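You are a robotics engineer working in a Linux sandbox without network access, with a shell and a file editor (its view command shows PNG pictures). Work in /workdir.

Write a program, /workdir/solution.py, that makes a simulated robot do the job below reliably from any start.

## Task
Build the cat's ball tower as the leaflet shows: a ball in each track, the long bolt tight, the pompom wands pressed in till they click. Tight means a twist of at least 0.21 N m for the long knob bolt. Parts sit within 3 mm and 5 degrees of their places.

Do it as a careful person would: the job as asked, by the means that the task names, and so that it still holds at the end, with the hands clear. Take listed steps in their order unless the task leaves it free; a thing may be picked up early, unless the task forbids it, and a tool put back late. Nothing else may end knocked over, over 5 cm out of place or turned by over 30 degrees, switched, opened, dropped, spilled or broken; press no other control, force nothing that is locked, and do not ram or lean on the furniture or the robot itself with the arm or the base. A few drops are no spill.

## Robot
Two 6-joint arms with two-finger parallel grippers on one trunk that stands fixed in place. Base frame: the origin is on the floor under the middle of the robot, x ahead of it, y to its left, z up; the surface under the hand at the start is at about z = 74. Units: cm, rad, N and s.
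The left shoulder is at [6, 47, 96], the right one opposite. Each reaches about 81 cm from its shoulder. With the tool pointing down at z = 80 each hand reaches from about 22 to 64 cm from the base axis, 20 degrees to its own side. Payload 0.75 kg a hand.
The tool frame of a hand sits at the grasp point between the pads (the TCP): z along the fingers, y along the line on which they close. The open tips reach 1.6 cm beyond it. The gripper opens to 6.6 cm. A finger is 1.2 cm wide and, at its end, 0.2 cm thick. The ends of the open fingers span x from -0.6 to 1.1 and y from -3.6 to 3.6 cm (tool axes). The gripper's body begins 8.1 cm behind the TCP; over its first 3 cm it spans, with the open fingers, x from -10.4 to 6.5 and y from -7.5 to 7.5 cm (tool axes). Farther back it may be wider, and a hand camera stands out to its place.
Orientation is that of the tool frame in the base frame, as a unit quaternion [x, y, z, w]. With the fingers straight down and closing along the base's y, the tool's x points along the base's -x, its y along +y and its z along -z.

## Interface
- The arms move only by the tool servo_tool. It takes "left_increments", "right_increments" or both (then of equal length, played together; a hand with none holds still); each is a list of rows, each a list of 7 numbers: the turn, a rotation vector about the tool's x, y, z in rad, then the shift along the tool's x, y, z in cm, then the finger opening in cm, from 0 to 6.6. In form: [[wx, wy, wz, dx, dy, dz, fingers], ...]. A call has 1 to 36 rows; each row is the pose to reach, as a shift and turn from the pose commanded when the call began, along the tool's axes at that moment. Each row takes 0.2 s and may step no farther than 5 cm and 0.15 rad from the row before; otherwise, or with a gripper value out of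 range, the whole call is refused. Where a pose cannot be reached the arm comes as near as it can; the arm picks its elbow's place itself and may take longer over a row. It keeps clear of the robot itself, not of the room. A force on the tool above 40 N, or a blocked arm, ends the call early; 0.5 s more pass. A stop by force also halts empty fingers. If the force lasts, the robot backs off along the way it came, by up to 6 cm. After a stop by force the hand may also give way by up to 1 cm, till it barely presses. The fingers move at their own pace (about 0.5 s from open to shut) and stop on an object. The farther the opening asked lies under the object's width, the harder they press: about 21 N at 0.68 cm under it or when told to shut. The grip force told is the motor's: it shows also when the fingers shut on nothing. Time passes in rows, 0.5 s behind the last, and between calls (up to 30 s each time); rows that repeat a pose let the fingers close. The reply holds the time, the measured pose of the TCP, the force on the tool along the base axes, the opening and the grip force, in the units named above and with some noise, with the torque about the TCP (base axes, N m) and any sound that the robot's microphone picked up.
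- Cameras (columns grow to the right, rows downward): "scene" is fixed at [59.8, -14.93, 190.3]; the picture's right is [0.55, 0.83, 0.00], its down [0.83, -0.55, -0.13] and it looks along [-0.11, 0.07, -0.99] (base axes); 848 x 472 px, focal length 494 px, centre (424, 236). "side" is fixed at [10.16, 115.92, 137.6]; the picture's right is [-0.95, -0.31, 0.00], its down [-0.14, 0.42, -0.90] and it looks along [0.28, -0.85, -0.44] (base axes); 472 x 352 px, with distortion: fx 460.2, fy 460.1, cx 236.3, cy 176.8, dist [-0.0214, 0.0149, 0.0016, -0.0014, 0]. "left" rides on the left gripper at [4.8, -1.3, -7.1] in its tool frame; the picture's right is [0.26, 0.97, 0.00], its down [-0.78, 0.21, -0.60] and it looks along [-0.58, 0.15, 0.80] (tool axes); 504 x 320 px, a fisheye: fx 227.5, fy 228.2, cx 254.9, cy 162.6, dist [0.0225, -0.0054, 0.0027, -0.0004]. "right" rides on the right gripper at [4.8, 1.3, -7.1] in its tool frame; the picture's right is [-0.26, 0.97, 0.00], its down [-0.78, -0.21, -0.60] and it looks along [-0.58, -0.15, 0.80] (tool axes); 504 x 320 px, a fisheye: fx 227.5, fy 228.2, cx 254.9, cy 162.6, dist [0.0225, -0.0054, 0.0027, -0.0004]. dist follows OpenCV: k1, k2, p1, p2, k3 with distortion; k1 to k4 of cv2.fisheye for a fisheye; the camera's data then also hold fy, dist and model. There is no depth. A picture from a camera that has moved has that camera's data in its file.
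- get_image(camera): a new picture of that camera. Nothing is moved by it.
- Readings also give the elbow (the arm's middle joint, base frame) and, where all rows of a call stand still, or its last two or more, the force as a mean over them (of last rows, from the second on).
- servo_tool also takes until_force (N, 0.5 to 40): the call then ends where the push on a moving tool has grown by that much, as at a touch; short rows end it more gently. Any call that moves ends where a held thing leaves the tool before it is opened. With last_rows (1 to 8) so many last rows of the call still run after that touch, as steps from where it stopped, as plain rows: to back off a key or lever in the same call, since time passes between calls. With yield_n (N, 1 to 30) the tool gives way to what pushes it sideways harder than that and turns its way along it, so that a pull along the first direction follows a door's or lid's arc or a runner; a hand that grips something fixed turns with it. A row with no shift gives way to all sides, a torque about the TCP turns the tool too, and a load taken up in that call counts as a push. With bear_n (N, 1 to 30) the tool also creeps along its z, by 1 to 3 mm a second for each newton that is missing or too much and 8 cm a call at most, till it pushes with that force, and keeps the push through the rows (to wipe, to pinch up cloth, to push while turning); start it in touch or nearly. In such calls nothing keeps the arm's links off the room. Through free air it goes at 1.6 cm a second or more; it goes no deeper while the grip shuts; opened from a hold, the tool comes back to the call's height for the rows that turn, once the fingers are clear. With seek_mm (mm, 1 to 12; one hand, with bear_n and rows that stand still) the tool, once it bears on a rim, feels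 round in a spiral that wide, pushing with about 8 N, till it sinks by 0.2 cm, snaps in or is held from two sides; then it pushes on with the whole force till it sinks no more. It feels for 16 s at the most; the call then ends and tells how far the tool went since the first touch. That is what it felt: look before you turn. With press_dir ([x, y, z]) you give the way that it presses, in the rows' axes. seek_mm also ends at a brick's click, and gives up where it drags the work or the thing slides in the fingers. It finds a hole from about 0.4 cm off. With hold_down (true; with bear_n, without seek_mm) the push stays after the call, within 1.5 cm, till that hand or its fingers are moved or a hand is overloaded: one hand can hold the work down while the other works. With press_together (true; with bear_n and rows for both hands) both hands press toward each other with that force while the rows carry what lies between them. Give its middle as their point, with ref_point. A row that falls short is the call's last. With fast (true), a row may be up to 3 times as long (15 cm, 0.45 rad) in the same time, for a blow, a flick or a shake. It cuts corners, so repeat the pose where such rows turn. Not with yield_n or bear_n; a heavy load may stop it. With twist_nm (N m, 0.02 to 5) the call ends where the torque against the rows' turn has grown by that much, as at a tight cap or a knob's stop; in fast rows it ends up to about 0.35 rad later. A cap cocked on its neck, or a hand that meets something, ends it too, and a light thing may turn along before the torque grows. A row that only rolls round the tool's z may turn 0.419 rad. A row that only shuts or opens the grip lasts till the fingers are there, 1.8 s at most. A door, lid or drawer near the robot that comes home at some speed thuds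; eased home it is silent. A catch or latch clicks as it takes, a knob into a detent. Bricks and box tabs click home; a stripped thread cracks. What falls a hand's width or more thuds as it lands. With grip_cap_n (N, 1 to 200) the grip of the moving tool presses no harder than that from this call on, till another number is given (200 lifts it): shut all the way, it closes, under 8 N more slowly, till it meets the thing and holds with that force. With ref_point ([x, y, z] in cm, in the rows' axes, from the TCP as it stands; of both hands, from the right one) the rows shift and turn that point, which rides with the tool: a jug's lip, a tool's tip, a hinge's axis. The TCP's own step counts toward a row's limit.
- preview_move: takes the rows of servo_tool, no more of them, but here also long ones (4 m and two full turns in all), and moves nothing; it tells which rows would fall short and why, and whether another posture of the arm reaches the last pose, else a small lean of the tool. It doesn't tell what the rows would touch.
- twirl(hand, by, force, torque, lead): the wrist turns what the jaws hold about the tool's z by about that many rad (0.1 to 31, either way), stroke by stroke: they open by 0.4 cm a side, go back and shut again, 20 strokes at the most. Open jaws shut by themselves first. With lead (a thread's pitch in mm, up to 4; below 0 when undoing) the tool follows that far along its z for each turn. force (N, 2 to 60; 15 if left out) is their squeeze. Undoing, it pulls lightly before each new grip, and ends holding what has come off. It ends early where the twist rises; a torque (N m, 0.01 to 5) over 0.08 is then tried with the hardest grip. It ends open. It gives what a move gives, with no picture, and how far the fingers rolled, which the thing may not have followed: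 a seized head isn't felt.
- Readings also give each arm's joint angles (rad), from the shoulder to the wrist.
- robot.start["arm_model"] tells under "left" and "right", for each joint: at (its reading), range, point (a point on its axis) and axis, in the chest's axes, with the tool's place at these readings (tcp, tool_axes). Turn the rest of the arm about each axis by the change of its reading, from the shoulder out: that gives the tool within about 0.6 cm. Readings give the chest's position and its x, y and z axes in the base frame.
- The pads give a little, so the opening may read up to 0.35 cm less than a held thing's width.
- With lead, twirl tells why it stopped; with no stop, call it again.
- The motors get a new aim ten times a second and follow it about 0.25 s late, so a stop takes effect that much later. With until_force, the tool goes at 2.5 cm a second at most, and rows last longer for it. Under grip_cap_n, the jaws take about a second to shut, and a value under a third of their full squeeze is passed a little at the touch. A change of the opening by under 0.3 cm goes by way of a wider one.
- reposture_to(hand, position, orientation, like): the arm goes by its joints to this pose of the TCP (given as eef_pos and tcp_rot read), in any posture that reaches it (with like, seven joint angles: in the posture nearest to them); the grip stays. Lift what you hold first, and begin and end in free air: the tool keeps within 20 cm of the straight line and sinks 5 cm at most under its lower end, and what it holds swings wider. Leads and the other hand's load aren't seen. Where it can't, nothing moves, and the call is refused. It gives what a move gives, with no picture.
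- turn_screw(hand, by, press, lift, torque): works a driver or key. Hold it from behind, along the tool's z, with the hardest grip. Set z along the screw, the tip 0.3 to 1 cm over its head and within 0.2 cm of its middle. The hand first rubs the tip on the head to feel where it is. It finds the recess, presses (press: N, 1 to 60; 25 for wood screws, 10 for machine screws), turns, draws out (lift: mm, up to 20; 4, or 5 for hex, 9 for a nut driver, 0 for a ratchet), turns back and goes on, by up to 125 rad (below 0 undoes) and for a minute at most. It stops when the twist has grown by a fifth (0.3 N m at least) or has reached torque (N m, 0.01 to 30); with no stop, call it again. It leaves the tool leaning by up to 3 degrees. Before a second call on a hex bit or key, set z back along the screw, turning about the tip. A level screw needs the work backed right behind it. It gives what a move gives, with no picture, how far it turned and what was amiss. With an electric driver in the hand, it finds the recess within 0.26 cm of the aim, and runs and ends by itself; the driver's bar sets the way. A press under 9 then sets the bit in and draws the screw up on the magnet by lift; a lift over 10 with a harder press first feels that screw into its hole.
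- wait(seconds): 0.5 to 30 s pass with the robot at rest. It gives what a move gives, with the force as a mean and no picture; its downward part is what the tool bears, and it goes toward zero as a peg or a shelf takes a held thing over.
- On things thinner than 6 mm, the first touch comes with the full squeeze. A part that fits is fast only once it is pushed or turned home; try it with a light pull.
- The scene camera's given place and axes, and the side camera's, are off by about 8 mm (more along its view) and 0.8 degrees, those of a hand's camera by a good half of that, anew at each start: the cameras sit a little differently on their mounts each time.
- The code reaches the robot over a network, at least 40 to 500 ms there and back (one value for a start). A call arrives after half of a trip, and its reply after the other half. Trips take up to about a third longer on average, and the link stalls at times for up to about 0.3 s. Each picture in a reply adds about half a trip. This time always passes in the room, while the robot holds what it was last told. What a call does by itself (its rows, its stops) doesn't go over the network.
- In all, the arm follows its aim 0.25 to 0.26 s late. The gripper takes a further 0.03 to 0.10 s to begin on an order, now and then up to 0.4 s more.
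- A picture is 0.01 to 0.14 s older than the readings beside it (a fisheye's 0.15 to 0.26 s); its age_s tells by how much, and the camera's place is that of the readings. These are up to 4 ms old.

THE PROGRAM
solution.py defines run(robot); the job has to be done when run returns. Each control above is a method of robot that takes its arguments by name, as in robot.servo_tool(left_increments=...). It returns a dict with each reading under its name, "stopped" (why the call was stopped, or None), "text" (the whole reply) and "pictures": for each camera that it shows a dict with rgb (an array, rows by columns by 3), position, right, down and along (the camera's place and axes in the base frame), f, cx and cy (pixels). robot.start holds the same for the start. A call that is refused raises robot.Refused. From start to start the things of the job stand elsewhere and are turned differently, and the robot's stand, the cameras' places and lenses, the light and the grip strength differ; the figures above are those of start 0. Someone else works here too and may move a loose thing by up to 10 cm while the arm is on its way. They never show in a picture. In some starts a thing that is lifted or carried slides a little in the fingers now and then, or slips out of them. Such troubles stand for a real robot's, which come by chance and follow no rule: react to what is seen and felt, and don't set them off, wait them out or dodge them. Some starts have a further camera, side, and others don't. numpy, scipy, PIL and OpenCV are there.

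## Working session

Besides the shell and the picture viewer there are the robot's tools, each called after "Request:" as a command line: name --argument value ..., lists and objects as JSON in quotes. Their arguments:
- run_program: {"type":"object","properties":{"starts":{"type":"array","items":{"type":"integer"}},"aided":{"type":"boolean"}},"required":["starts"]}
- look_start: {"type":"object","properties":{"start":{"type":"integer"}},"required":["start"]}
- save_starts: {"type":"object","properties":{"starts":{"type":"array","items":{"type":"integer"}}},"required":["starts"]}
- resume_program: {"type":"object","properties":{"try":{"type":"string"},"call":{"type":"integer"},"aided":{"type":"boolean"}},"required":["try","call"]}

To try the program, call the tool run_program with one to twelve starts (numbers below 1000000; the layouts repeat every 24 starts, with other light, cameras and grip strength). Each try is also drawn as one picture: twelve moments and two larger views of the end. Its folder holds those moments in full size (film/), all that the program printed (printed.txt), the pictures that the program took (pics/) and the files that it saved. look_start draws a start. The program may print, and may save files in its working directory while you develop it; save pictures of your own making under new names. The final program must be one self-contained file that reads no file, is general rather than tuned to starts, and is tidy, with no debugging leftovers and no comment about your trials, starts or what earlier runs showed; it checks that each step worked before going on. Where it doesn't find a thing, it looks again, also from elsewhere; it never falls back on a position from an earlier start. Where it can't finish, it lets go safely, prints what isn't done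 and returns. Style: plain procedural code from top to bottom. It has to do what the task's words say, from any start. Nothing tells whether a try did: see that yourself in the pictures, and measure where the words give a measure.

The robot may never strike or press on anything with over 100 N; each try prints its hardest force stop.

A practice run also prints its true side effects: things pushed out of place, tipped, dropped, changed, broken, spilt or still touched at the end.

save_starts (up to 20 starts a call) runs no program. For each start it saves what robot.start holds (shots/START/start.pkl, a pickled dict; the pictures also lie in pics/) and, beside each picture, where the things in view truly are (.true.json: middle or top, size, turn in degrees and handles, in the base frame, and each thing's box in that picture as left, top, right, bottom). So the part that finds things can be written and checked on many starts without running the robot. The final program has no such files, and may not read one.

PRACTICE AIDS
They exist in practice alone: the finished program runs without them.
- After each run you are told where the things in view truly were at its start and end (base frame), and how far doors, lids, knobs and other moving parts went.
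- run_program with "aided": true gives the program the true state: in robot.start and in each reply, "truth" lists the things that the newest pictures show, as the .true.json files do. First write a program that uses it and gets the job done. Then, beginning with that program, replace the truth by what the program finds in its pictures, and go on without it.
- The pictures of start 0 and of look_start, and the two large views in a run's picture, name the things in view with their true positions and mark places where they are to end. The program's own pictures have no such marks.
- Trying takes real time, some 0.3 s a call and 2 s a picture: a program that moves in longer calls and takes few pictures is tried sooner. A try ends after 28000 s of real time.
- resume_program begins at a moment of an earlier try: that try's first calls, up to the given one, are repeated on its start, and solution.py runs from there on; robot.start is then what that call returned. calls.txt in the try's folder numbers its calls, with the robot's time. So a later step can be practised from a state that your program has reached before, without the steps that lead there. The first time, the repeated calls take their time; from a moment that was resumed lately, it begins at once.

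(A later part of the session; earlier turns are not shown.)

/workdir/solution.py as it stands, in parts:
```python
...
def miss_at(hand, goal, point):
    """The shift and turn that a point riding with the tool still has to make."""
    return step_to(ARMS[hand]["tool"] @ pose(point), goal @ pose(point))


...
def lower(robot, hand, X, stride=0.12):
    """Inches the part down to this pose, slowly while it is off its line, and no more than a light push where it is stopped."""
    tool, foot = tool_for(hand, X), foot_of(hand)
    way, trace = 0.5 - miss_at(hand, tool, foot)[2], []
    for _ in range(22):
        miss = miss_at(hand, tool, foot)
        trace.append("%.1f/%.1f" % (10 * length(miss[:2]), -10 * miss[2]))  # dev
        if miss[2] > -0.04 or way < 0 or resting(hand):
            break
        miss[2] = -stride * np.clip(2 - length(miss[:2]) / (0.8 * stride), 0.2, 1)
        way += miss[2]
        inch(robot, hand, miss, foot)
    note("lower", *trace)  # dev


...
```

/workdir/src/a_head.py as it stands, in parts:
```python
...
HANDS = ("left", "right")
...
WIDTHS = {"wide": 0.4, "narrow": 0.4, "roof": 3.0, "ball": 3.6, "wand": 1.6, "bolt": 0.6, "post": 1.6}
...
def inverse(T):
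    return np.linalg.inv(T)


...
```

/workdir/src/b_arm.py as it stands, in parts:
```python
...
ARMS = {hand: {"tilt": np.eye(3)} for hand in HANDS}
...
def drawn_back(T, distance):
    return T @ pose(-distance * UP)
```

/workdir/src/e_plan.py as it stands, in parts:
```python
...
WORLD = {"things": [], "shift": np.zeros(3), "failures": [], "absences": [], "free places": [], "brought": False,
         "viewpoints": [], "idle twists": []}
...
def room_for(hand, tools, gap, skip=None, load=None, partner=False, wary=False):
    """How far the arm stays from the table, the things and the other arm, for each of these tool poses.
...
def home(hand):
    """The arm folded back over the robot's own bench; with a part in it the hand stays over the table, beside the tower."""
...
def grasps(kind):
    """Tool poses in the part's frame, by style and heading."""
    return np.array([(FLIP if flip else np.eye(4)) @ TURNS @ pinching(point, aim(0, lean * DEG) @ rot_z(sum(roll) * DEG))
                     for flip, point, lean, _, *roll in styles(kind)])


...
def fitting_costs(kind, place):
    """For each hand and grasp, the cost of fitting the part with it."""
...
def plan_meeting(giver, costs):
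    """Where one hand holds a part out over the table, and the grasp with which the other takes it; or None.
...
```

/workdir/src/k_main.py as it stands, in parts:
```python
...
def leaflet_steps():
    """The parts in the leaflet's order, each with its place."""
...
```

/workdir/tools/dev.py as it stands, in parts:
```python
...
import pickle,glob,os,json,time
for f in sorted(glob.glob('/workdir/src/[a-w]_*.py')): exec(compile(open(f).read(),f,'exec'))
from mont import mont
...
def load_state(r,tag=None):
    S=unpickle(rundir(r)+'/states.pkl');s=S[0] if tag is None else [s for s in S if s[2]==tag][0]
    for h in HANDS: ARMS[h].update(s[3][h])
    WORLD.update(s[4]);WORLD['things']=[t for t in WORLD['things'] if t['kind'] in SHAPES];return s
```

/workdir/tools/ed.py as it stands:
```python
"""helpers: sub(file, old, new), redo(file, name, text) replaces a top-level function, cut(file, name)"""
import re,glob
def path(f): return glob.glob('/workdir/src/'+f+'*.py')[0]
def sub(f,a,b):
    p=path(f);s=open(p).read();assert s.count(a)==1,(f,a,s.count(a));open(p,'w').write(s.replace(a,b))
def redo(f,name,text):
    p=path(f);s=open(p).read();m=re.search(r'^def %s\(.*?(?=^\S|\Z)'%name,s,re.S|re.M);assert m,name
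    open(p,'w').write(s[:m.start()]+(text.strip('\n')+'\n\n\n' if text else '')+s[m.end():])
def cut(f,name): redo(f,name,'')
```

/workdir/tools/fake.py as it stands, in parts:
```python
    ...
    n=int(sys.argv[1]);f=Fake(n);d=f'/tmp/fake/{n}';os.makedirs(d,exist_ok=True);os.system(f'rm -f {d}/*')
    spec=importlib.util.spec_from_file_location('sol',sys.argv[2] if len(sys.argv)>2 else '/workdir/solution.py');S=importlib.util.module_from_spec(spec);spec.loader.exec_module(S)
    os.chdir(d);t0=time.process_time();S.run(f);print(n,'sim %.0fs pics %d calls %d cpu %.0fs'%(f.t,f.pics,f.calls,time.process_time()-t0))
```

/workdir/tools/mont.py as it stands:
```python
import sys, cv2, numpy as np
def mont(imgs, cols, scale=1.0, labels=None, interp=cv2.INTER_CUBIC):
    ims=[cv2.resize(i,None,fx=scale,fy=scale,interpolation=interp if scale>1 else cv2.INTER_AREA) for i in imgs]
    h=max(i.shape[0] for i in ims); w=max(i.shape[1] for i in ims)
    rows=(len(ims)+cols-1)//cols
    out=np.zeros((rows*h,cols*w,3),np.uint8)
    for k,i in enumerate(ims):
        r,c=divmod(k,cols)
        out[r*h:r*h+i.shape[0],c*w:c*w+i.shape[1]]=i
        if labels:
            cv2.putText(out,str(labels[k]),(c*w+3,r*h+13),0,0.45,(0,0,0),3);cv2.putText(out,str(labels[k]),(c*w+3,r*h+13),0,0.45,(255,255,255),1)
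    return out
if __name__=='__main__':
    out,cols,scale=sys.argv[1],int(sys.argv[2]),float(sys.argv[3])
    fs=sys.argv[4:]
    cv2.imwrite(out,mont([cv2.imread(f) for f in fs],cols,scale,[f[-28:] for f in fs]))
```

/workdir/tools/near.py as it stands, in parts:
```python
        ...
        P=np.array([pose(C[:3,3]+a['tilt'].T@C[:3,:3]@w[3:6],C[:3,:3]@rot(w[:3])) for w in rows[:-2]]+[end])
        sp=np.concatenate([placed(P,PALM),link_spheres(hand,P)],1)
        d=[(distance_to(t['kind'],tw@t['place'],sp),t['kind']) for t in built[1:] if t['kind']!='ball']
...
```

View /workdir/v/a.png

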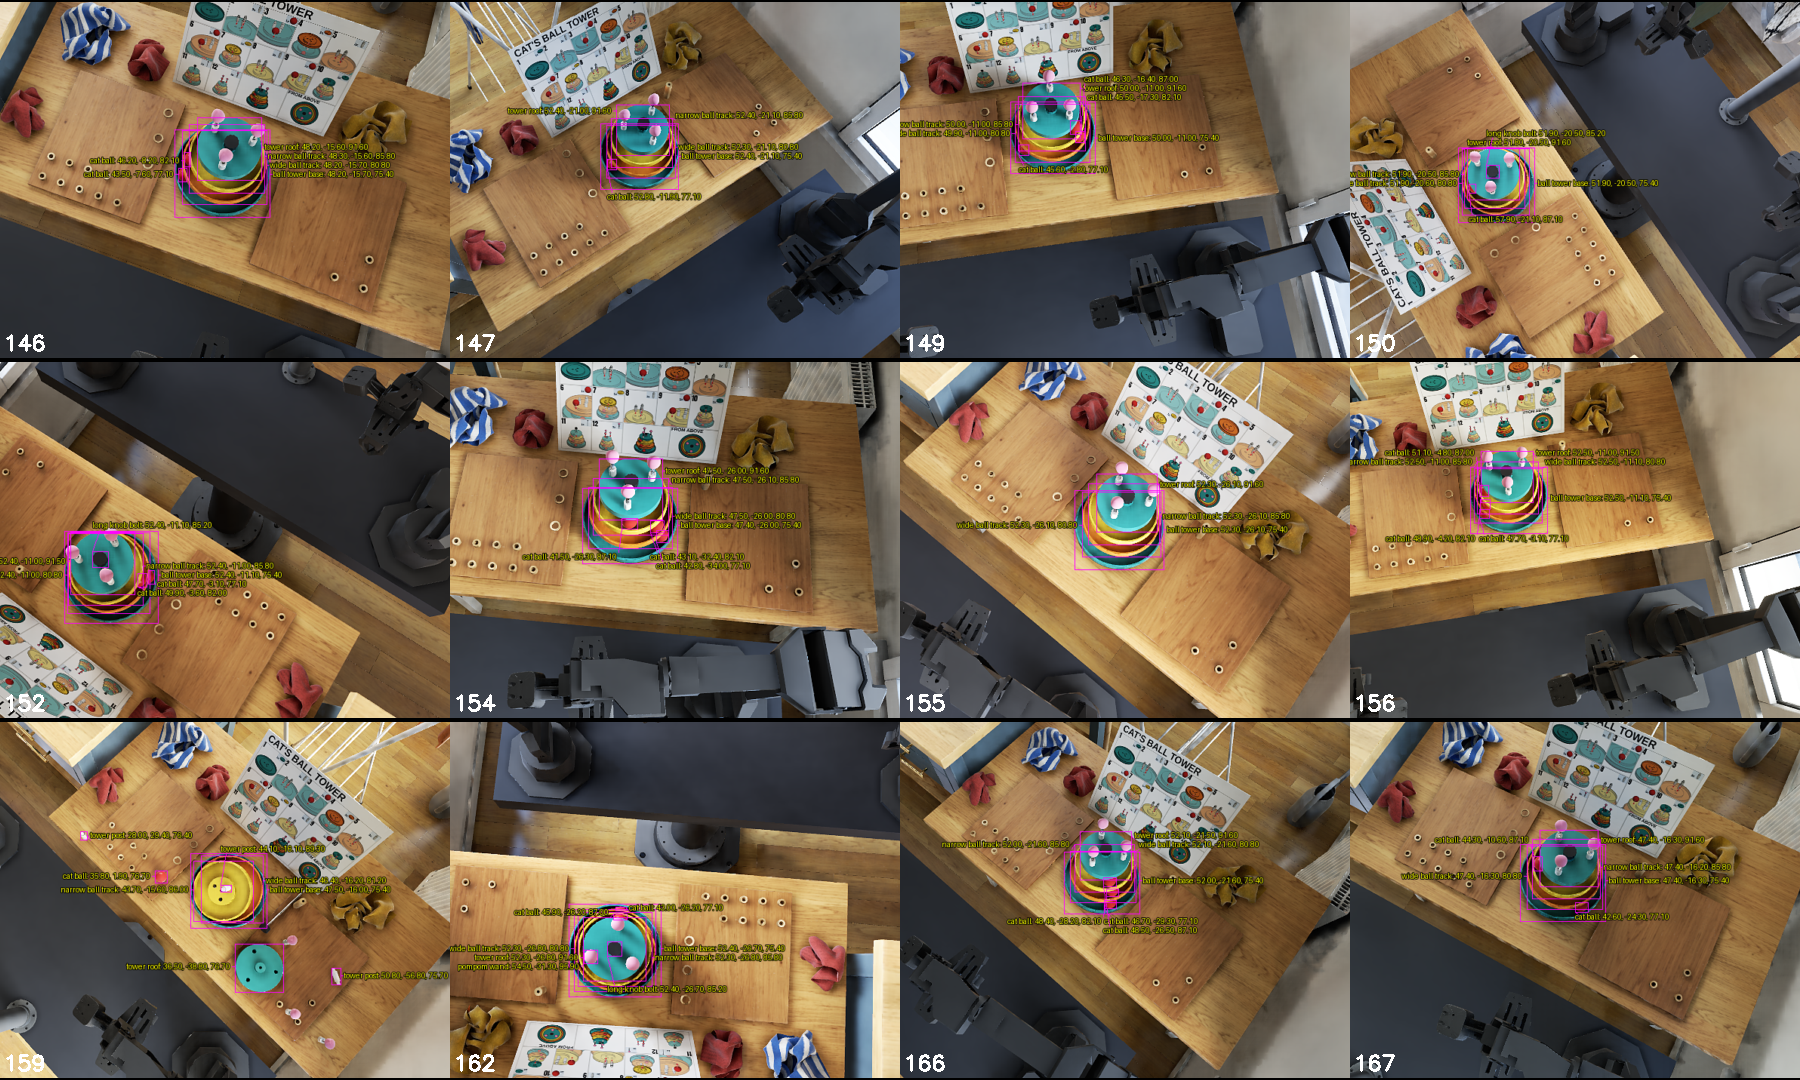

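```bash
cd /workdir && sed -e 's/sp=np.concatenate(\[placed(P,PALM),link_spheres(hand,P)\],1)/if len(P)<14: continue\n        P=P[4:-6]; sp=placed(P,hand_spheres(rep[hand+"_finger_gap"]))/' tools/near.py > tools/near2.py; OMP_NUM_THREADS=1 python3 tools/near2.py 020 2.3 > /tmp/n20.txt & OMP_NUM_THREADS=1 python3 tools/near2.py 019 2.3 > /tmp/n19.txt; wait; cat /tmp/n20.txt /tmp/n19.txt | tr '\n' ';'; echo; cat > tools/t.py <<'EOF'
from dev import *
import dev
costsseen=[]
def note(*a):
    if a[0]=='meeting': costsseen.append(a[1])
dev.note=note
for run in sys.argv[1:]:
  out=[]
  for st,kind,style in ((0,'post',6),(1,'post',22),(2,'post',5),(3,'ball',1),(4,'wide',2),(7,'post',5),(8,'ball',2),(11,'post',5)):
    s=load_state(run,st)
    WORLD['things']=[t for t in WORLD['things'] if t['state']!='held' and not (t['kind']==kind=='wide')]
    for h in HANDS: ARMS[h]['load']=None; ARMS[h]['tool']=home(h)
    costs=fitting_costs(kind,leaflet_steps()[st][1])
    ARMS['left'].update(load={'kind':kind,'state':'held','grip':inverse(grasps(kind)[style,0])},gap=WIDTHS[kind])
    dev.DICE=np.random.default_rng(st)
    m=plan_meeting('left',costs)
    if m is None: out+=['none'];continue
    T=m[0]@ARMS['left']['load']['grip']
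    r=room_for('right',np.array([drawn_back(T@m[1],b) for b in (0,5)]),WIDTHS[kind]+2.5,partner=True).min()
    g=room_for('left',m[0][None],WIDTHS[kind]+1,partner=True,load=ARMS['left']['load']).min()
    out+=['| %s %.1f z%.0f t%.1f g%.1f'%(kind[0],costsseen[-1],T[2,3],r,g)]
  print(run,*out)
EOF
(OMP_NUM_THREADS=1 python3 tools/t.py 020_159 020_152 020_146 020_155 > /tmp/a.txt &  OMP_NUM_THREADS=1 python3 tools/t.py 020_149 019_136 020_167 020_154 > /tmp/b.txt; wait); cat /tmp/a.txt /tmp/b.txt
```

```text
146;    -0.2 758 r bolt 5/7 strokes 2.72 0.0 90.0;147;    -0.4 724 r bolt 6/7 strokes 2.72 0.0 90.0;149;    -0.2 695 r bolt 5/7 strokes 4.83 10.0 90.0;150;    -0.5 702 r bolt 2/7 strokes 2.72 0.0 90.0;152;    -0.2 767 r roof 4/4 strokes 5.92 15.0 70.0;154;    -0.3 736 r bolt 7/7 strokes 2.72 0.0 90.0;155;    -0.4 705 r bolt 4/7 strokes 2.74 0.0 90.0;156;    -0.1 695 r bolt 3/4 strokes 5.83 15.0 70.0;159;162;    -0.5 677 r bolt 3/7 strokes 2.72 0.0 90.0;166;    -0.4 662 r bolt 7/7 strokes 2.72 0.0 90.0;167;    -0.3 840 r roof 5/7 strokes 2.72 0.0 90.0;120;    -0.3 618 r roof 6/8 strokes 7.35 25.0 90.0;    -0.3 914 r roof 7/7 strokes 7.09 25.0 90.0;121;    -0.2 675 r bolt 4/7 strokes 10.17 40.0 70.;124;    -0.5 735 r bolt 7/7 strokes 2.75 0.0 90.0;127;    -0.5 844 r roof 4/5 strokes 10.0 35.0 70.0;129;    -0.1 754 r roof 2/7 strokes 2.72 0.0 90.0;133;    -0.5 767 r bolt 7/7 strokes 2.72 0.0 90.0;134;    -0.2 732 r roof 5/7 strokes 5.3 15.0 90.0;136;    -0.1 709 r roof 7/7 strokes 6.19 20.0 90.0;137;    -0.5 790 r bolt 7/7 strokes 2.72 0.0 90.0;139;    -0.2 684 r roof 5/7 strokes 5.31 15.0 90.0;140;    -0.4 693 r roof 4/6 strokes 9.31 35.0 70.0;141;    -0.1 752 r bolt 7/7 strokes 3.57 5.0 90.0;
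020_159 | p 7.0 z90 t3.6 g4.7 | p 6.6 z85 t4.7 g4.7 | p 7.3 z91 t4.7 g4.7 | b 5.9 z88 t4.7 g4.7 | w 1.4 z84 t3.0 g2.8 | p 7.4 z93 t4.7 g4.7 | b 6.5 z94 t4.7 g4.7 | p 7.7 z91 t4.7 g4.7
020_152 | p 6.7 z90 t4.7 g4.7 | p 6.4 z89 t3.6 g4.7 | p 7.0 z93 t4.7 g4.7 | b 5.8 z85 t4.7 g2.0 | w 2.2 z85 t4.7 g4.7 | p 7.3 z93 t4.7 g4.7 | b 6.6 z90 t4.7 g3.9 | p 9.6 z91 t4.7 g4.7
020_146 | p 6.9 z90 t4.7 g4.7 | p 6.6 z85 t4.7 g4.7 | p 7.2 z91 t4.7 g4.7 | b 5.9 z88 t4.7 g4.7 | w 1.7 z84 t2.0 g2.7 | p 7.3 z93 t4.7 g4.7 | b 6.5 z94 t4.7 g4.7 | p 8.3 z91 t4.7 g4.7
020_155 | p 6.9 z90 t4.7 g4.7 | p 6.8 z85 t4.7 g4.7 | p 7.2 z91 t4.7 g4.7 | b 5.8 z88 t4.7 g4.7 | w 1.7 z84 t4.7 g3.9 | p 7.1 z93 t4.7 g4.7 | b 6.4 z91 t4.7 g4.7 | p 7.2 z91 t4.7 g4.7
020_149 | p 6.8 z90 t4.7 g4.7 | p 6.6 z89 t2.5 g4.7 | p 7.1 z93 t4.7 g4.7 | b 5.6 z85 t4.7 g2.8 | w 2.1 z84 t3.0 g3.4 | p 7.3 z93 t4.7 g4.7 | b 6.5 z86 t4.7 g4.1 | p 9.3 z91 t4.7 g4.7
019_136 | p 6.9 z92 t4.7 g4.7 | p 6.6 z89 t4.7 g3.1 | p 6.8 z93 t4.7 g4.6 | b 6.0 z88 t4.7 g2.3 | w 2.3 z84 t2.1 g2.7 | p 7.3 z93 t4.7 g2.7 | b 6.7 z92 t4.7 g4.7 | p 9.0 z94 t4.3 g4.7
020_167 | p 7.2 z90 t4.6 g2.9 | p 6.8 z85 t4.7 g4.7 | p 7.4 z91 t4.7 g4.7 | b 6.1 z88 t3.2 g4.7 | w 1.5 z84 t3.0 g2.7 | p 7.5 z93 t4.7 g4.7 | b 6.5 z94 t4.7 g4.7 | p 7.7 z91 t3.9 g4.7
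020_154 | p 7.2 z90 t4.7 g3.0 | p 6.9 z89 t2.4 g4.7 | p 7.3 z91 t4.7 g4.7 | b 5.7 z88 t4.7 g4.7 | w 1.4 z84 t4.7 g4.0 | p 7.4 z93 t4.7 g4.7 | b 6.4 z88 t4.7 g4.7 | p 7.5 z91 t4.7 g4.7
```

```bash
cd /workdir && cat > tools/t.py <<'EOF'
import sys; sys.path.insert(0,'tools')
from ed import *
sub('h','''    way, trace = 0.5 - miss_at(hand, tool, foot)[2], []
''','''    way = 0.5 - miss_at(hand, tool, foot)[2]
    trace = []  # dev
''')
EOF
python3 tools/t.py; cat > tools/final.py <<'EOF'
"""builds the tidy solution.py"""
import glob,re,ast
parts=[''.join(l for l in open(f) if not l.rstrip().endswith('# dev')).strip('\n') for f in sorted(glob.glob('/workdir/src/[a-w]_*.py'))]
s='\n\n\n'.join(parts)+'\n'
s=re.sub(r'\n{4,}','\n\n\n',s)
open('/workdir/solution.py','w').write(s)
tree=ast.parse(s)
used=[n.id for n in ast.walk(tree) if isinstance(n,ast.Name) and isinstance(n.ctx,ast.Load)]
for n in tree.body:
    names=[n.name] if isinstance(n,(ast.FunctionDef,ast.ClassDef)) else [m.id for t in n.targets for m in ast.walk(t) if isinstance(m,ast.Name)] if isinstance(n,ast.Assign) else [a.asname or a.name for a in n.names] if isinstance(n,(ast.Import,ast.ImportFrom)) else []
    for m in names:
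        if m not in used and m!='run': print('unused',m)
    if isinstance(n,ast.FunctionDef):
        loads={m.id for m in ast.walk(n) if isinstance(m,ast.Name) and isinstance(m.ctx,ast.Load)}
        for m in ast.walk(n):
            v=m.id if isinstance(m,ast.Name) and isinstance(m.ctx,ast.Store) else m.arg if isinstance(m,ast.arg) else None
            if v and v not in loads and v!='_': print('unused local',n.name,v)
import builtins
defined={m.id for m in ast.walk(tree) if isinstance(m,ast.Name) and isinstance(m.ctx,ast.Store)}|{m.arg for m in ast.walk(tree) if isinstance(m,ast.arg)}|{m.name for m in ast.walk(tree) if isinstance(m,(ast.FunctionDef,ast.ClassDef,ast.ExceptHandler))}|{a.asname or a.name for m in ast.walk(tree) if isinstance(m,(ast.Import,ast.ImportFrom)) for a in m.names}|set(dir(builtins))
print('undefined',set(used)-defined)
L=s.splitlines();print(len(L),'lines; longest',max(map(len,L)),'; over 130:',[i+1 for i,l in enumerate(L) if len(l)>130])
EOF
python3 tools/final.py; sed -n '/^# -* \(pictures\|cameras\|seeing\|vision\)/,/keeping clear of things/p' solution.py | head -5; grep -n "^# ---" solution.py
```

```text
unused wrap
unused local find_mount eye
unused local find_mount eye
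unused local find_holder T
undefined set()
2565 lines; longest 142 ; over 130: [1220, 1339, 1706, 1821, 1897, 2044]
# ---------------------------------------------------------------- cameras

def project(cam, points):
    x, y, z = np.moveaxis((np.asarray(points, float) - cam["T"][:3, 3]) @ cam["T"][:3, :3], -1, 0)
    if cam["model"] == "fisheye":
58:# ---------------------------------------------------------------- geometry
143:# ---------------------------------------------------------------- arms
463:# ---------------------------------------------------------------- cameras
540:# ---------------------------------------------------------------- outlines
798:# ---------------------------------------------------------------- the fingers in the hand's camera
886:# ---------------------------------------------------------------- finding things
1030:# ---------------------------------------------------------------- keeping clear of things
1200:# ---------------------------------------------------------------- ways to hold a part
1389:# ---------------------------------------------------------------- the map of the table
1659:# ---------------------------------------------------------------- taking parts
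1999:# ---------------------------------------------------------------- guiding a part by sight
2165:# ---------------------------------------------------------------- fitting parts
2446:# ---------------------------------------------------------------- the job
```

```bash
cd /workdir && grep -v "# dev$" src/c_vision.py
```

```text
# ---------------------------------------------------------------- cameras

def project(cam, points):
    x, y, z = np.moveaxis((np.asarray(points, float) - cam["T"][:3, 3]) @ cam["T"][:3, :3], -1, 0)
    if cam["model"] == "fisheye":
        r = np.maximum(np.hypot(x, y), 1e-9)
        t = np.arctan2(r, z)
        k, s = cam["dist"], np.minimum(t * t, 3.0)
        scale = t * (1 + s * (k[0] + s * (k[1] + s * (k[2] + s * k[3])))) / r
        a, b = x * scale, y * scale
    else:
        a, b = x / np.maximum(z, 1e-3), y / np.maximum(z, 1e-3)
        if cam["model"] == "radial":
            k1, k2, p1, p2, k3 = cam["dist"]
            s = a * a + b * b
            g = 1 + s * (k1 + s * (k2 + s * k3))
            a, b = a * g + 2 * p1 * a * b + p2 * (s + 2 * a * a), b * g + p1 * (s + 2 * b * b) + 2 * p2 * a * b
    K = cam["K"]
    return np.stack([K[0, 0] * a + K[0, 2], K[1, 1] * b + K[1, 2]], -1)


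def ray(cam, pixel):
    undistort = cv2.fisheye.undistortPoints if cam["model"] == "fisheye" else cv2.undistortPoints
    a, b = undistort(np.array([[pixel]], float), cam["K"], cam["dist"])[0, 0]
    return cam["T"][:3, :3] @ unit([a, b, 1.0])


def at_height(cam, pixel, z):
    eye, way = cam["T"][:3, 3], ray(cam, pixel)
    return eye + way * (z - eye[2]) / min(way[2], -1e-3)


def camera(picture):
    axes = np.array([picture["right"], picture["down"], picture["along"]], float).T
    K = np.array([[picture["f"], 0, picture["cx"]], [0, picture.get("fy", picture["f"]), picture["cy"]], [0, 0, 1]], float)
    rgb = np.asarray(picture["rgb"]).astype(np.float32)
    return {"T": pose(picture["position"], Rotation.from_matrix(axes).as_matrix()), "K": K,
            "dist": np.array(picture.get("dist", np.zeros(5)), float), "model": picture.get("model"),
            "rgb": cv2.GaussianBlur(rgb, (0, 0), 0.6), "free": np.ones(rgb.shape[:2], np.float32), "cues": {}}


def sample(image, pixels):
    pixels = np.asarray(pixels, np.float32)
    flat = pixels.reshape(-1, pixels.shape[-2], 2)
    values = cv2.remap(image, flat[..., 0], flat[..., 1], cv2.INTER_LINEAR)
    return values.reshape(pixels.shape[:-1] + image.shape[2:])


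def cue(cam, name):
    """A picture that is higher on one kind of surface than beside it, by about 1 or more."""
    if name not in cam["cues"]:
        r, g, b = np.moveaxis(cam["rgb"], -1, 0)
        total = r + g + b + 25
        if name == "teal":
            value = np.clip((g - r) / total, -0.1, 0.2) / 0.12
        elif name == "orange":
            value = np.maximum(1.5 * r - g - 0.5 * b - 1.5 * np.maximum(r + b - 2.5 * g, 0), 0) / total ** 0.5 / 1.6
        elif name == "yellow":
            value = (2 * g - b - r) / total / 0.1
        elif name == "red":
            value = np.maximum(r - g - 1.5 * np.maximum(g - b, 0), 0) / total / 0.15
        elif name == "pink":
            value = np.minimum(r - g, 1.5 * (b - g) + 0.3 * (r - g)) / total / 0.1
        elif name == "white":
            value = np.minimum(np.minimum(r, g), b) / (total + 40) / 0.07
        elif name == "steel":
            value = (cam["rgb"].min(2) + 10) / (cam["rgb"].max(2) + 30) / 0.2
        elif name == "dark":
            value = -np.log(cam["rgb"].max(2) + 40) / 0.45
        elif name == "bright":
            value = np.log(total) / 0.15
        else:
            value = 0 * total
        cam["cues"][name] = value.astype(np.float32)
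    return cam["cues"][name]


# ---------------------------------------------------------------- outlines
# An outline is a list of edges (points, tangents, outward directions, cue, farthest search in cm).

COLOURS = {"base": "teal", "wide": "orange", "narrow": "yellow", "roof": "teal"}


def circle(centre, radius, count, cue_name, reach):
    out = level(np.arange(count) * 2 * np.pi / count)
    return np.asarray(centre) + radius * out, np.cross(UP, out), out, cue_name, reach


def sphere_edge(centre, radius, eye, cue_name):
    distance = length(eye - centre)
    toward = (eye - centre) / distance
    out = level(np.arange(32) * np.pi / 16) @ swing(UP, toward).T
    sine = min(radius / distance, 0.99)
    return centre + radius * (sine * toward + np.sqrt(1 - sine ** 2) * out), np.cross(toward, out), out, cue_name, radius


def pierces(eye, points, cylinder, before=np.inf):
    """Which sight lines through the points meet the cylinder, up to so many times the point's distance."""
    radius, bottom, top = cylinder
    way = points - eye
    a = np.maximum((way[:, :2] ** 2).sum(1), 1e-12)
    b = way[:, :2] @ eye[:2]
    square = b * b - a * (eye[:2] @ eye[:2] - radius ** 2)
    root = np.sqrt(np.maximum(square, 0))
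    rise = np.where(np.abs(way[:, 2]) < 1e-9, 1e-9, way[:, 2])
    ends = np.sort([(bottom - eye[2]) / rise, (top - eye[2]) / rise], 0)
    enter = np.maximum(np.maximum((-b - root) / a, ends[0]), 0)
    return (square > 0) & (enter < np.minimum(np.minimum((-b + root) / a, ends[1]), before))


def only(edge, keep):
    return edge[0][keep], edge[1][keep], edge[2][keep], edge[3], edge[4]


def cylinder_edges(cylinder, others, eye, cue_name):
    """One of a part's cylinders: its share of the part's contour, and its edges inside that contour."""
    radius, bottom, top = cylinder
    count = 96 if radius > 3 else 28
    out = level(np.arange(count) * 2 * np.pi / count)
    side_seen = out @ eye > radius
    pieces = []
    for z, sign in ((top, 1), (bottom, -1)):
        end_seen = sign * (eye[2] - z) > 0
        rim = out[side_seen | end_seen]
        pieces.append((radius * rim + z * UP, np.cross(UP, rim), rim + sign * UP, (side_seen & end_seen)[side_seen | end_seen]))
    if length(eye[:2]) > radius:
        count = int(min(24, max(2, (top - bottom) / (0.6 if radius > 3 else 0.15))))
        heights = bottom + (top - bottom) * (np.arange(count)[:, None] + 0.5) / count
        for sign in (-1, 1):
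            limb = np.tile(level(bearing(eye) + sign * np.arccos(radius / length(eye[:2]))), (count, 1))
            pieces.append((radius * limb + heights * UP, np.tile(UP, (count, 1)), limb, np.zeros(count, bool)))
    points, tangents, outward, inner = (np.concatenate(part) for part in zip(*pieces))
    seen = np.ones(len(points), bool)
    for other in others:
        if other is not cylinder:
            seen &= ~pierces(eye, points, other, 0.999)
            inner |= pierces(eye, points, other)
    return [only((points, tangents, outward, cue_name, min(radius, 1.5)), seen & ~inner),
            only((points, tangents, outward, "any", 0.12), seen & inner)]


def hole_places(kind):
    return level(np.arange(3) * 2 * np.pi / 3) * (-WAND_RING if kind == "roof" else POST_RING)


def outline(kind, eye, holes=()):
    """The edges that a part shows to an eye, both in the part's own frame."""
    shape = SHAPES[kind]
    if kind == "ball":
        return [sphere_edge(np.zeros(3), BALL, eye, "red")]
    if kind == "post":
        return [edge for cylinder in shape for edge in cylinder_edges(cylinder, shape, eye, "white")]
    if kind == "wand":
        pompom = sphere_edge(POMPOM_HEIGHT * UP, POMPOM, eye, "pink")
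        return [edge for cylinder in shape[:2] for edge in cylinder_edges(cylinder, shape, eye, "white")] + [pompom]
    if kind == "bolt":
        return [cylinder_edges(cylinder, shape, eye, name)[0] for cylinder, name in zip(shape, ("steel", "dark"))]
    if kind == "shaft":
        return [cylinder_edges(cylinder, SHAPES["bolt"], eye, "steel")[0] for cylinder in shape]
    if kind == "thread":
        return cylinder_edges(shape[0], SHAPES["bolt"], eye, "steel")[:1] + outline("bolt", eye)
    if kind == "knob":
        return cylinder_edges(shape[0], [], eye, "dark")
    if kind == "tube":
        return cylinder_edges(shape[0], [], eye, "bright") + [circle(0 * UP, 0.38, 10, "dark", 0.4)]
    if kind == "cup":
        return [circle(0 * UP, shape[0][0], 32, "bright", 0.4), circle(0 * UP, 0.5, 24, "dark", 0.4)]
    radius, bottom, _ = shape[0]
    edges = cylinder_edges((radius, bottom + BEVEL, -BEVEL), shape[1:], eye, COLOURS[kind])[:1]
    if kind == "roof":
        radius, _, top = shape[1]
        edges += [circle(top * UP, radius, 28, "bright", 0.5), circle((top - 0.05) * UP, 0.38, 10, "dark", 0.4)]
    else:
        points, tangents, outward, *rest = circle(0 * UP, radius - RIM, 48, "bright", 0.2)
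        edges += [circle(0 * UP, HUB[kind], 64, "bright", 0.8), circle(-0.05 * UP, 0.38, 10, "dark", 0.4),
                  (points, tangents, -outward, *rest)]
    return edges + [circle(hole_places(kind)[i] - 0.05 * UP, 0.52, 12, "dark", 0.5) for i in holes]


def in_picture(cam, T, edge):
    """An edge's pixels, its outward normals there and the pixels per cm."""
    pixels = project(cam, apply(T, edge[0]))
    along = unit(project(cam, apply(T, edge[0] + 0.01 * edge[1])) - pixels)
    sight = edge[0] - apply(inverse(T), cam["T"][:3, 3])
    across = unit(np.cross(edge[1], sight))
    across *= np.sign((across * edge[2]).sum(1))[:, None]
    normals = np.stack([along[:, 1], -along[:, 0]], 1)
    scale = ((project(cam, apply(T, edge[0] + 0.01 * across)) - pixels) * normals).sum(1) / 0.01
    return pixels, normals * np.sign(scale)[:, None], np.abs(scale)


def edges_for(cam, T, model):
    return [edge for edge in model(apply(inverse(T), cam["T"][:3, 3])) if len(edge[0])]


def match(cam, T, model, shifts, width):
    """How well the outline sits on the picture, from -1 to 1, for each of these shifts of the part."""
    total, seen, count = 0.0, 0.0, 0
    for edge in edges_for(cam, T, model):
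        if edge[3] == "any":
            continue
        if len(shifts) > 200:
            edge = only(edge, slice(None, None, 2))
        _, normals, scale = in_picture(cam, T, edge)
        offset = normals * np.clip(scale * min(width, 0.6 * edge[4]), 1.3, 7)[:, None]
        pixels = project(cam, apply(T, edge[0]) + shifts[:, None])
        image = cue(cam, edge[3])
        free = (sample(cam["free"], pixels + offset) > 0.99) & (sample(cam["free"], pixels - offset) > 0.99)
        total = total + (free * np.clip(sample(image, pixels - offset) - sample(image, pixels + offset), -1, 1)).sum(1)
        seen = seen + free.sum(1)
        count += len(normals)
    return total / (seen + 0.1 * count + 1e-9)


def grid(span, step, heights=(0.0,)):
    line = np.arange(-round(span / step), round(span / step) + 1) * step
    return np.stack(np.meshgrid(line, line, heights), -1).reshape(-1, 3)


def search(cam, T, model, span, step, heights=(0.0,)):
    shifts = grid(span, step, heights)
    return shifted(T, shifts[match(cam, T, model, shifts, step).argmax()])


def edge_strength(cam, pixels, normals):
    """How steeply the colour changes along these normals, and how surely, from 0 to 1, an edge runs across them."""
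    if "slopes" not in cam["cues"]:
        gamma = cam.get("gamma", 1.0)
        light = 140 / gamma * (cam["rgb"] / 140) ** gamma
        colour = cv2.GaussianBlur(light, (0, 0), 0.6) @ np.float32([[0.33, 1.2, 0.4], [0.33, -1.2, 0.4], [0.33, 0, -0.8]])
        cam["cues"]["slopes"] = [cv2.Scharr(colour, cv2.CV_32F, *order, scale=1 / 32) for order in ((1, 0), (0, 1))]
    across, down = (sample(image, pixels) for image in cam["cues"]["slopes"])
    x, y = normals[..., :1], normals[..., 1:]
    steep = length(across * x + down * y)
    return steep, np.clip((1.2 * steep - 1.5 * length(down * x - across * y)) / (steep + 1.5), 0, 1)


def agreement(cam, T, model, shifts):
    """Like match, but only for exact hits, and whatever the colours on either side of the edges are."""
    total, seen = 0.0, 10.0
    for edge in edges_for(cam, T, model):
        pixels = project(cam, apply(T, edge[0]) + shifts[:, None])
        steep, straight = edge_strength(cam, pixels, in_picture(cam, T, edge)[1])
        free = sample(cam["free"], pixels) > 0.99
        total, seen = total + (free * straight * steep / (steep + 5)).sum(1), seen + free.sum(1)
    return total / seen


def find_edges(cam, T, model, reach, lenience):
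    """For each outline point in view: the point, the pixel where its edge is, the normal and the edge's clearness.

    An edge that runs the right way but lacks the expected colours counts as much as the lenience says.
    """
    found = []
    steps = np.arange(-reach - 1.5, reach + 1.51, 0.5)
    for edge in edges_for(cam, T, model):
        if edge[3] == "any" and not lenience:
            continue
        pixels, normals, scale = in_picture(cam, T, edge)
        line = pixels[:, None] + normals[:, None] * steps[:, None]
        inner, outer = line - 1.5 * normals[:, None], line + 1.5 * normals[:, None]
        free = (sample(cam["free"], inner) > 0.99) & (sample(cam["free"], outer) > 0.99)
        steep, straight = edge_strength(cam, line, normals[:, None])
        steep = ndimage.gaussian_filter1d(steep, 0.8, axis=1)
        image = cue(cam, edge[3])
        coloured = np.clip((sample(image, inner) - sample(image, outer)) * 2 - 0.3, 0, 1)
        clearness = straight * np.maximum(coloured, lenience) if lenience else coloured
        clearness = clearness * free * (steep == ndimage.maximum_filter1d(steep, 7, axis=1))
        clearness *= np.abs(steps) <= np.clip(scale * edge[4], 1.5, reach)[:, None]
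        best = (clearness * (steep + 1) ** 0.2 * (1 - 0.35 * (steps / reach) ** 2))[:, 1:-1].argmax(1) + 1
        rows = np.arange(len(best))
        before, top, after = (steep[rows, best + k] for k in (-1, 0, 1))
        between_steps = np.clip(0.25 * (after - before) / np.maximum(2 * top - before - after, 1e-6), -0.25, 0.25)
        hit = line[rows, best] + normals * between_steps[:, None]
        expected = np.full(len(rows), 0.5 if edge[3] == "any" else 1.0)
        found.append([part[free[:, len(steps) // 2]] for part in (edge[0], hit, normals, clearness[rows, best], expected)])
    return [np.concatenate(part) for part in zip(*found)]


def fit(cam, T, model, spread, prior=None, reaches=(8, 5, 3, 2), lenience=0.7):
    """Pulls a part's pose onto its edges in a picture. Gives the pose and the share of edges met.

    The spread says how far the pose may stray from the prior: six deviations, or the inverse of their covariance.
    """
    prior = T if prior is None else prior
    stiffness = np.diag(1 / np.asarray(spread, float) ** 2) if np.ndim(spread) == 1 else spread
    for reach in reaches:
        points, hits, normals, clearness, expected = find_edges(cam, T, model, reach, lenience)
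        if len(points) < 8:
            return T, 0.0
        for softness in (2.0, 1.3, 1.0, 1.0):
            world = apply(T, points)
            pixels = project(cam, world)
            miss = ((pixels - hits) * normals).sum(1)
            slope = ((project(cam, world + 0.01 * np.eye(3)[:, None]) - pixels) * normals).sum(2).T / 0.01
            jacobian = np.hstack([slope, np.cross(world - T[:3, 3], slope)])
            weight = clearness / (1 + (miss / ((0.4 + 0.25 * reach) * softness)) ** 2) ** 2 / (0.5 * reach) ** 2
            pull = stiffness @ step_to(prior, T) + jacobian.T @ (weight * miss)
            T = nudged(T, -np.linalg.solve(stiffness + jacobian.T @ (weight[:, None] * jacobian), pull))
    met = np.minimum(clearness * (1 + lenience), 1) * (np.abs(miss) < 1.2)
    return T, float(met.sum() / (expected.sum() + 3))


def best_of(*fits):
    return max(fits, key=lambda pair: pair[1])


def turn_to_holes(cam, T, kind):
    """Turns a disc's pose about its axis, by 60 degrees at most, onto the holes in the picture."""
    angles = np.arange(-60, 60, 2) * DEG
    patch = np.vstack([0 * UP, 0.3 * level(np.arange(6) * np.pi / 3)])
    places = (hole_places(kind)[:, None] + patch).reshape(-1, 3)
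    pixels = project(cam, apply(T, np.array([places @ rot_z(a).T for a in angles])))
    dark, free = sample(cue(cam, "dark"), pixels), sample(cam["free"], pixels) > 0.99
    if not free.any():
        return T, 0.0
    score = ((dark - np.median(dark[free])) * free).mean(1)
    return T @ pose(R=rot_z(angles[score.argmax()])), float(score.max())


def fit_disc(cam, guess, kind, span):
    """A bare disc's pose from a rough guess."""
    def rings(eye):
        return outline(kind, eye)

    spread, best = [3, 3, 1.5, 5 * DEG, 5 * DEG, 1], (guess, 0.0)
    for step, height in ((0.5, 0), (1.0, 0), (0.5, -3), (0.5, 3)):
        if best[1] < 0.7:
            rough = search(cam, guess, rings, span + abs(height) / 2, step, height + step * np.array([-2, 0, 2]))
            T, darkness = turn_to_holes(cam, fit(cam, rough, rings, spread, reaches=(10, 6, 4, 3))[0], kind)
            T, quality = fit(cam, T, lambda eye: outline(kind, eye, range(3)), spread, reaches=(4, 2, 2))
            best = best_of(best, (T, quality * (darkness > 0.25)))
    return best


# ---------------------------------------------------------------- the fingers in the hand's camera

def nominal_mount(hand):
    side = 1 if hand == "right" else -1
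    axes = np.array([[-0.2559 * side, 0.9667, 0], [-0.7756, -0.2053 * side, -0.5969], [-0.577, -0.1528 * side, 0.8023]])
    return pose([4.83, 1.29 * side, -7.07], Rotation.from_matrix(axes.T).as_matrix())


def finger_edges(gap):
    corners = [((-2.16, 0.55, -3.76), (-0.25, 0.02, 1.6), (-1, -1, 0), 16),
               ((-0.25, 0.02, 1.6), (0.75, 0.02, 1.6), (0, -1, 1), 6),
               ((0.75, 0.2, 1.6), (1.64, 2.05, -2.76), (1, 1, 0), 12)]
    edges = []
    for side in (-1, 1):
        for start, end, outward, count in corners:
            mirror, way = np.array([1, side, 1]), np.subtract(end, start)
            points = start + way * np.linspace(0, 1, count + 2)[1:-1, None] + [0, gap / 2, 0]
            edges.append((points * mirror, np.tile(unit(way) * mirror, (count, 1)),
                          np.tile(outward * mirror, (count, 1)), "dark", 0.5))
    return edges


def find_mount(cam, hand, gap):
    """Where the camera really sits on the hand, from where it sees the fingers."""
    cam = dict(cam, T=nominal_mount(hand))
    edges = finger_edges(gap)
    T = search(cam, np.eye(4), lambda eye: edges, 1.5, 0.15, np.arange(-1.5, 1.81, 0.15))
    return inverse(fit(cam, T, lambda eye: edges, [1, 1, 1] + [0.3 * DEG] * 3)[0]) @ cam["T"]


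def cover(cam, points, margin=2):
    """Marks as hidden what lies behind the convex hull of these points."""
    hull = cv2.convexHull(np.round(np.clip(project(cam, points), -3000, 3000)).astype(np.int32))
    cv2.fillConvexPoly(cam["free"], hull, 0.0)
    if margin:
        cv2.polylines(cam["free"], [hull], True, 0.0, 2 * margin)


def cover_spheres(cam, spheres, margin):
    eye = cam["T"][:3, 3]
    for *centre, radius in spheres:
        if unit(centre - eye) @ cam["T"][:3, 2] > 0.2:
            cover(cam, sphere_edge(np.array(centre), radius + margin, eye, "")[0], 0)


def cover_part(cam, kind, T, margin=2):
    for radius, bottom, top in SHAPES[kind]:
        heights = np.linspace(bottom, top, 2 + int((top - bottom) / 3.5))
        rings = [apply(T, circle(z * UP, radius, 48, "", 0)[0]) for z in heights]
        for lower, upper in zip(rings, rings[1:]):
            cover(cam, np.vstack([lower, upper]), margin)


def cover_arm(cam, hand, margin):
    tool, gap = ARMS[hand]["tool"], ARMS[hand]["gap"]
    cover_spheres(cam, np.vstack([placed(tool, hand_spheres(gap)), link_spheres(hand, tool)]), margin)


def cover_fingers(cam, tool, gap):
    for side in (-1, 1):
        rings = [[(x, side * (gap / 2 + y), z) for x in np.linspace(x0, x1, 4) for y in np.linspace(y0, y1, 3)]
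                 for z, x0, x1, y0, y1 in FINGER]
        for near, far in zip(rings, rings[1:]):
            cover(cam, apply(tool, near + far), 1)
    rows, columns = np.indices(cam["free"].shape)
    cam["free"][np.hypot(columns - cam["K"][0, 2], rows - cam["K"][1, 2]) > 1.085 * cam["K"][0, 0]] = 0


def look(robot, hand):
    arm = ARMS[hand]
    cam = camera(listen(robot.get_image(camera=hand))["pictures"][hand])
    arm["tool"] = pose(arm["tool"][:3, 3], arm["tilt"] @ (cam["T"] @ inverse(nominal_mount(hand)))[:3, :3])
    cam["T"] = arm["tool"] @ arm["mount"]
    cover_fingers(cam, arm["tool"], arm["gap"])
    return cam


def level_hand(hand, cam, T):
    """Corrects a hand's tilt, and its picture's, by a disc in it that lies level. Gives that disc's corrected pose."""
    arm, turn = ARMS[hand], swing(T[:3, 2], UP)
    T = inverse(cam["T"]) @ T
    arm["tilt"] = turn @ arm["tilt"]
    for name in ("tool", "command"):
        arm[name] = pose(arm[name][:3, 3], turn @ arm[name][:3, :3])
    cam["T"] = arm["tool"] @ arm["mount"]
    return cam["T"] @ T
```

```bash
cd /workdir && awk 'length>128 {print FILENAME":"FNR": "$0}' solution.py; grep -v "# dev$" src/d_find.py
```

```text
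solution.py:246:         arm.update(shoulder=shoulder, command=arm["tool"], opening=6.6, drift=np.zeros(6), play=np.zeros(6), trust=0.5, load=None)
solution.py:358:     reluctance = np.array([150, 60, 100, 40, 40, 20]) + np.array([225, 900, 150, 60, 60, 30]) * [1 - arm["play"], 1 + arm["play"]]
solution.py:1220:                    for short in (0, 0.3, 0.6, 1.7) for lean in (44, 49, 53, 57) for roll in (-150, -130, -45, -25, 0, 25, 45, 130, 150)])
solution.py:1243:         turns = np.array([pose(R=aim(heading, lean * DEG) @ grip[:3, :3]) for heading in HEADINGS[::2] for lean in (10, 25, 40)])
solution.py:1339:     return np.min([distance_to(top["kind"], tower @ top["place"], placed(drawn_back(tools, back), PALM)) for back in (0, 4, 8)], 0)
solution.py:1706:     votes = sum(match(cam, each["T"], lambda eye: outline(each["kind"], eye), shifts, 0.4) * (1 + (each is thing)) for each in near)
solution.py:1821:     return turn - 8 * thing["score"] - 30 * on_tower(thing["T"]) * (failures_at(thing) < 2), hand, thing, grasp if np.isfinite(cost) else None
solution.py:1897:     unrest = np.minimum(slant + {"bolt": 1, "wand": 0.3}.get(kind, 0), np.abs(slant - np.pi / 2) + 9 * (kind in DISCS)) * (kind != "ball")
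solution.py:2044:     body = np.concatenate([placed(busy, hand_spheres(worker["gap"])[3::4]), placed(busy, PALM), link_spheres(other(hand), busy)], 1)
# ---------------------------------------------------------------- finding things

# What stands out on each thing: its cue, its radius, its place on the thing's axis and how much it has to stand out.
MARKS = {"ball": ("red", BALL, 0, 0.25), "wand": ("pink", POMPOM, POMPOM_HEIGHT, 0.35), "bolt": ("dark", 1.2, 0, 0.25),
         "post": ("white", 1.0, 0, 0.2)}
LYING = {"post": (0.8, 0.0), "wand": (1.25, 4 * DEG), "bolt": (1.5, 4 * DEG)}


def top_view(cam, image, area, z, step):
    """A picture laid out on a level plane, and where each of its pixels lies."""
    x, y = np.meshgrid(np.arange(area[0], area[1], step), np.arange(area[2], area[3], step), indexing="ij")
    points = np.stack([x, y, np.full_like(x, z)], -1)
    return sample(image, project(cam, points)), points


def around(centre, reach):
    return np.array([centre[0] - reach, centre[0] + reach, centre[1] - reach, centre[1] + reach])


def inside(area, point):
    return area[0] <= point[0] <= area[1] and area[2] <= point[1] <= area[3]


def peaks(cam, kind, area, z):
    """The places at this height where a patch of the size of a thing's mark stands out, the clearest first."""
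    name, radius, _, least = MARKS[kind]
    padded = area + 2 * radius * np.array([-1, 1, -1, 1])
    view, points = top_view(cam, np.dstack([cue(cam, name) * cam["free"], cam["free"]]), padded, z, radius / 4)
    near, far = (cv2.GaussianBlur(view, (0, 0), sigma) for sigma in (2.0, 5.0))
    contrast = (near[..., 0] - near[..., 1] * far[..., 0] / (far[..., 1] + 1e-6)) / np.maximum(near[..., 1], 0.8)
    top = (contrast > least) & (contrast == ndimage.maximum_filter(contrast, 7))
    return [point for point in points[top][np.argsort(-contrast[top])] if inside(area, point)]


def resting_poses(cam, kind, pixel, ground):
    """The ways in which a thing may rest with its mark on this pixel: one list standing and one lying."""
    mark = MARKS[kind][2] * UP
    ways = []
    if kind != "bolt":
        ways.append([pose(at_height(cam, pixel, ground - SHAPES[kind][0][1] + mark[2]) - mark)])
    if kind in LYING:
        height, slope = LYING[kind]
        point = at_height(cam, pixel, ground + height)
        turns = [rot_z(heading) @ rot_y(slope - np.pi / 2) for heading in streaks(cam, kind, point)]
        ways.append([pose(point - R @ mark, R) for R in turns])
    return ways


def streaks(cam, kind, point):
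    """The two headings along which a lying thing most likely stretches from its mark."""
    name, width, along = {"post": ("white", 1.3, np.linspace(-1.8, 1.8, 7)), "wand": ("white", 1.3, np.linspace(4.8, 7.4, 7)),
                          "bolt": ("steel", 0.75, np.linspace(2, 17, 31))}[kind]
    headings = np.arange(0, 360, 1.5) * DEG
    line = point + (level(headings) - LYING[kind][1] * UP)[:, None] * along[:, None]
    pixels = project(cam, line + width / 3 * np.arange(-5, 6)[:, None, None, None] * level(headings + np.pi / 2)[:, None])
    values, free = sample(cue(cam, name), pixels), sample(cam["free"], pixels).min(0) > 0.99
    ridge = (np.clip(values[3:8] - np.maximum(values[:5], values[6:]), -0.5, 1.2) * free).mean(2).max(0)
    ridge[ridge < ndimage.maximum_filter1d(ridge, 21, mode="wrap")] = -1
    return headings[np.argsort(-ridge)[:1 if kind == "post" else 2]]


def size_up(cam, kind, pixel, ground):
    """The best resting pose for a thing whose mark shows at this pixel, and how well it fits."""
    def model(eye):
        return outline(kind, eye)

    best = (-1.0, None)
    for poses in resting_poses(cam, kind, pixel, ground):
        for rough in poses:
            tilt = 0.02 if rough[2, 2] < 0.5 else 0.01
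            T, quality = fit(cam, search(cam, rough, model, 0.8, 0.2), model, [2, 2, 0.4, tilt, tilt, 0.2],
                                rough, (4, 2), 0)
            best = max(best, ((quality + match(cam, T, model, np.zeros((1, 3)), 0.3)[0]) / 2, T), key=lambda b: b[0])
    return best


def spot_disc(cam, kind, area, z):
    def rings(eye):
        return outline(kind, eye)

    places = top_view(cam, cam["free"], area, z, 0.9)[1].reshape(-1, 3)
    middle = places.mean(0)
    rough = pose(places[match(cam, pose(middle), lambda eye: rings(eye)[:2], places - middle, 0.8).argmax()])
    T, quality = fit(cam, search(cam, rough, rings, 1.5, 0.3), rings, [3, 3, 0.4, 0.02, 0.02, 0.1], None, (6, 4, 2), 0)
    return [((quality + match(cam, T, rings, np.zeros((1, 3)), 0.3)[0]) / 2, turn_to_holes(cam, T, kind)[0])]


def spot(cam, kind, area, ground=GROUND):
    """All that looks like this kind of thing in a picture: pairs of score and pose, the best first."""
    if kind in DISCS:
        return spot_disc(cam, kind, area, ground - SHAPES[kind][0][1])
    places = peaks(cam, kind, area, ground + (1.5 if kind == "bolt" else MARKS[kind][2] - SHAPES[kind][0][1]))
    seen = [size_up(cam, kind, project(cam, place), ground) for place in places[:25]]
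    found = []
    for score, T in sorted(seen, key=lambda pair: -pair[0]):
        if score > 0.15 and all(length(T[:3, 3] - known[:3, 3]) > 1.6 for _, known in found):
            found.append((score, T))
    return found


def spot_bores(cam, area, z):
    """Pale wooden rings round a dark bore, as on top of the trays' holders, taken to lie at this height; the clearest first."""
    def on_ring(image, radius, percent):
        ring = np.abs(np.hypot(*np.indices((2 * radius + 1,) * 2) - radius) - radius) < 0.5
        return ndimage.percentile_filter(image, percent, footprint=ring)

    view, points = top_view(cam, np.dstack([cam["rgb"], cam["free"]]), area, z, 0.2)
    r, g, b, free = np.moveaxis(view, -1, 0)
    bright = np.log(r + g + b + 25)
    rim = on_ring(bright * ((free > 0.99) & (g > 0.62 * r) & (g < 1.08 * r) & (b > 0.3 * r) & (b < 0.97 * g)), 3, 25)
    depth = np.minimum(rim - bright, 2 * (rim - on_ring(bright, 8, 40))) * (free > 0.99)
    top = (depth > 0.28) & (depth == ndimage.maximum_filter(depth, 9))
    return points[top][np.argsort(-depth[top])]


def spot_cups(cam, ground):
    """The trays' low holders round a point on the ground, in a close picture."""
    T, shifts = pose(ground - SHAPES["cup"][0][1] * UP), grid(5.4, 0.12)
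    scores = ndimage.gaussian_filter(match(cam, T, lambda eye: outline("cup", eye), shifts, 0.2).reshape(91, 91), 0.7)
    return [shifted(T, shift) for shift in shifts[((scores > 0.6) & (scores == ndimage.maximum_filter(scores, 15))).ravel()]]


def spot_leaflet(cam, base):
    """The leaflet's foot: the near side of the large white sheet beyond the base."""
    view, points = top_view(cam, cam["rgb"], around(base + [24, 0, 0], 12) + [0, 0, -20, 20], TABLE, 0.5)
    paper = (view.min(2) > 0.7 * view.max(2)) & (view.min(2) > 70)
    labels, count = ndimage.label(ndimage.binary_opening(ndimage.binary_closing(paper), iterations=2))
    if not count:
        return None
    sheet = points[np.isin(labels, np.flatnonzero(np.bincount(labels.ravel())[1:] > 80) + 1)]
    return np.array([np.percentile(sheet[:, 0], 2), np.median(sheet[:, 1]), TABLE]) if len(sheet) else None


def bare_room(cam, area, points):
    """How far these points on the table lie from anything that does not look like plain wood."""
    light = np.log(cv2.GaussianBlur(cam["rgb"], (0, 0), 1.2) + 25)
    red, green, blue = np.moveaxis(light, -1, 0)
    change = np.hypot(*(length(np.gradient(light, axis=axis)) for axis in (0, 1)))
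    plain = (change < 0.075) & (red > green - 0.01) & (red < green + 0.65) & (green > blue + 0.12) & (cam["free"] > 0.5)
    plain = top_view(cam, ndimage.minimum_filter(plain, 2).astype(np.float32), area, BOARD, 0.5)[0] > 0.5
    room = 0.5 * ndimage.distance_transform_edt(np.pad(plain, 1))
    return ndimage.map_coordinates(room, np.moveaxis((points[..., :2] - area[[0, 2]]) / 0.5 + 1, -1, 0), order=1)
```

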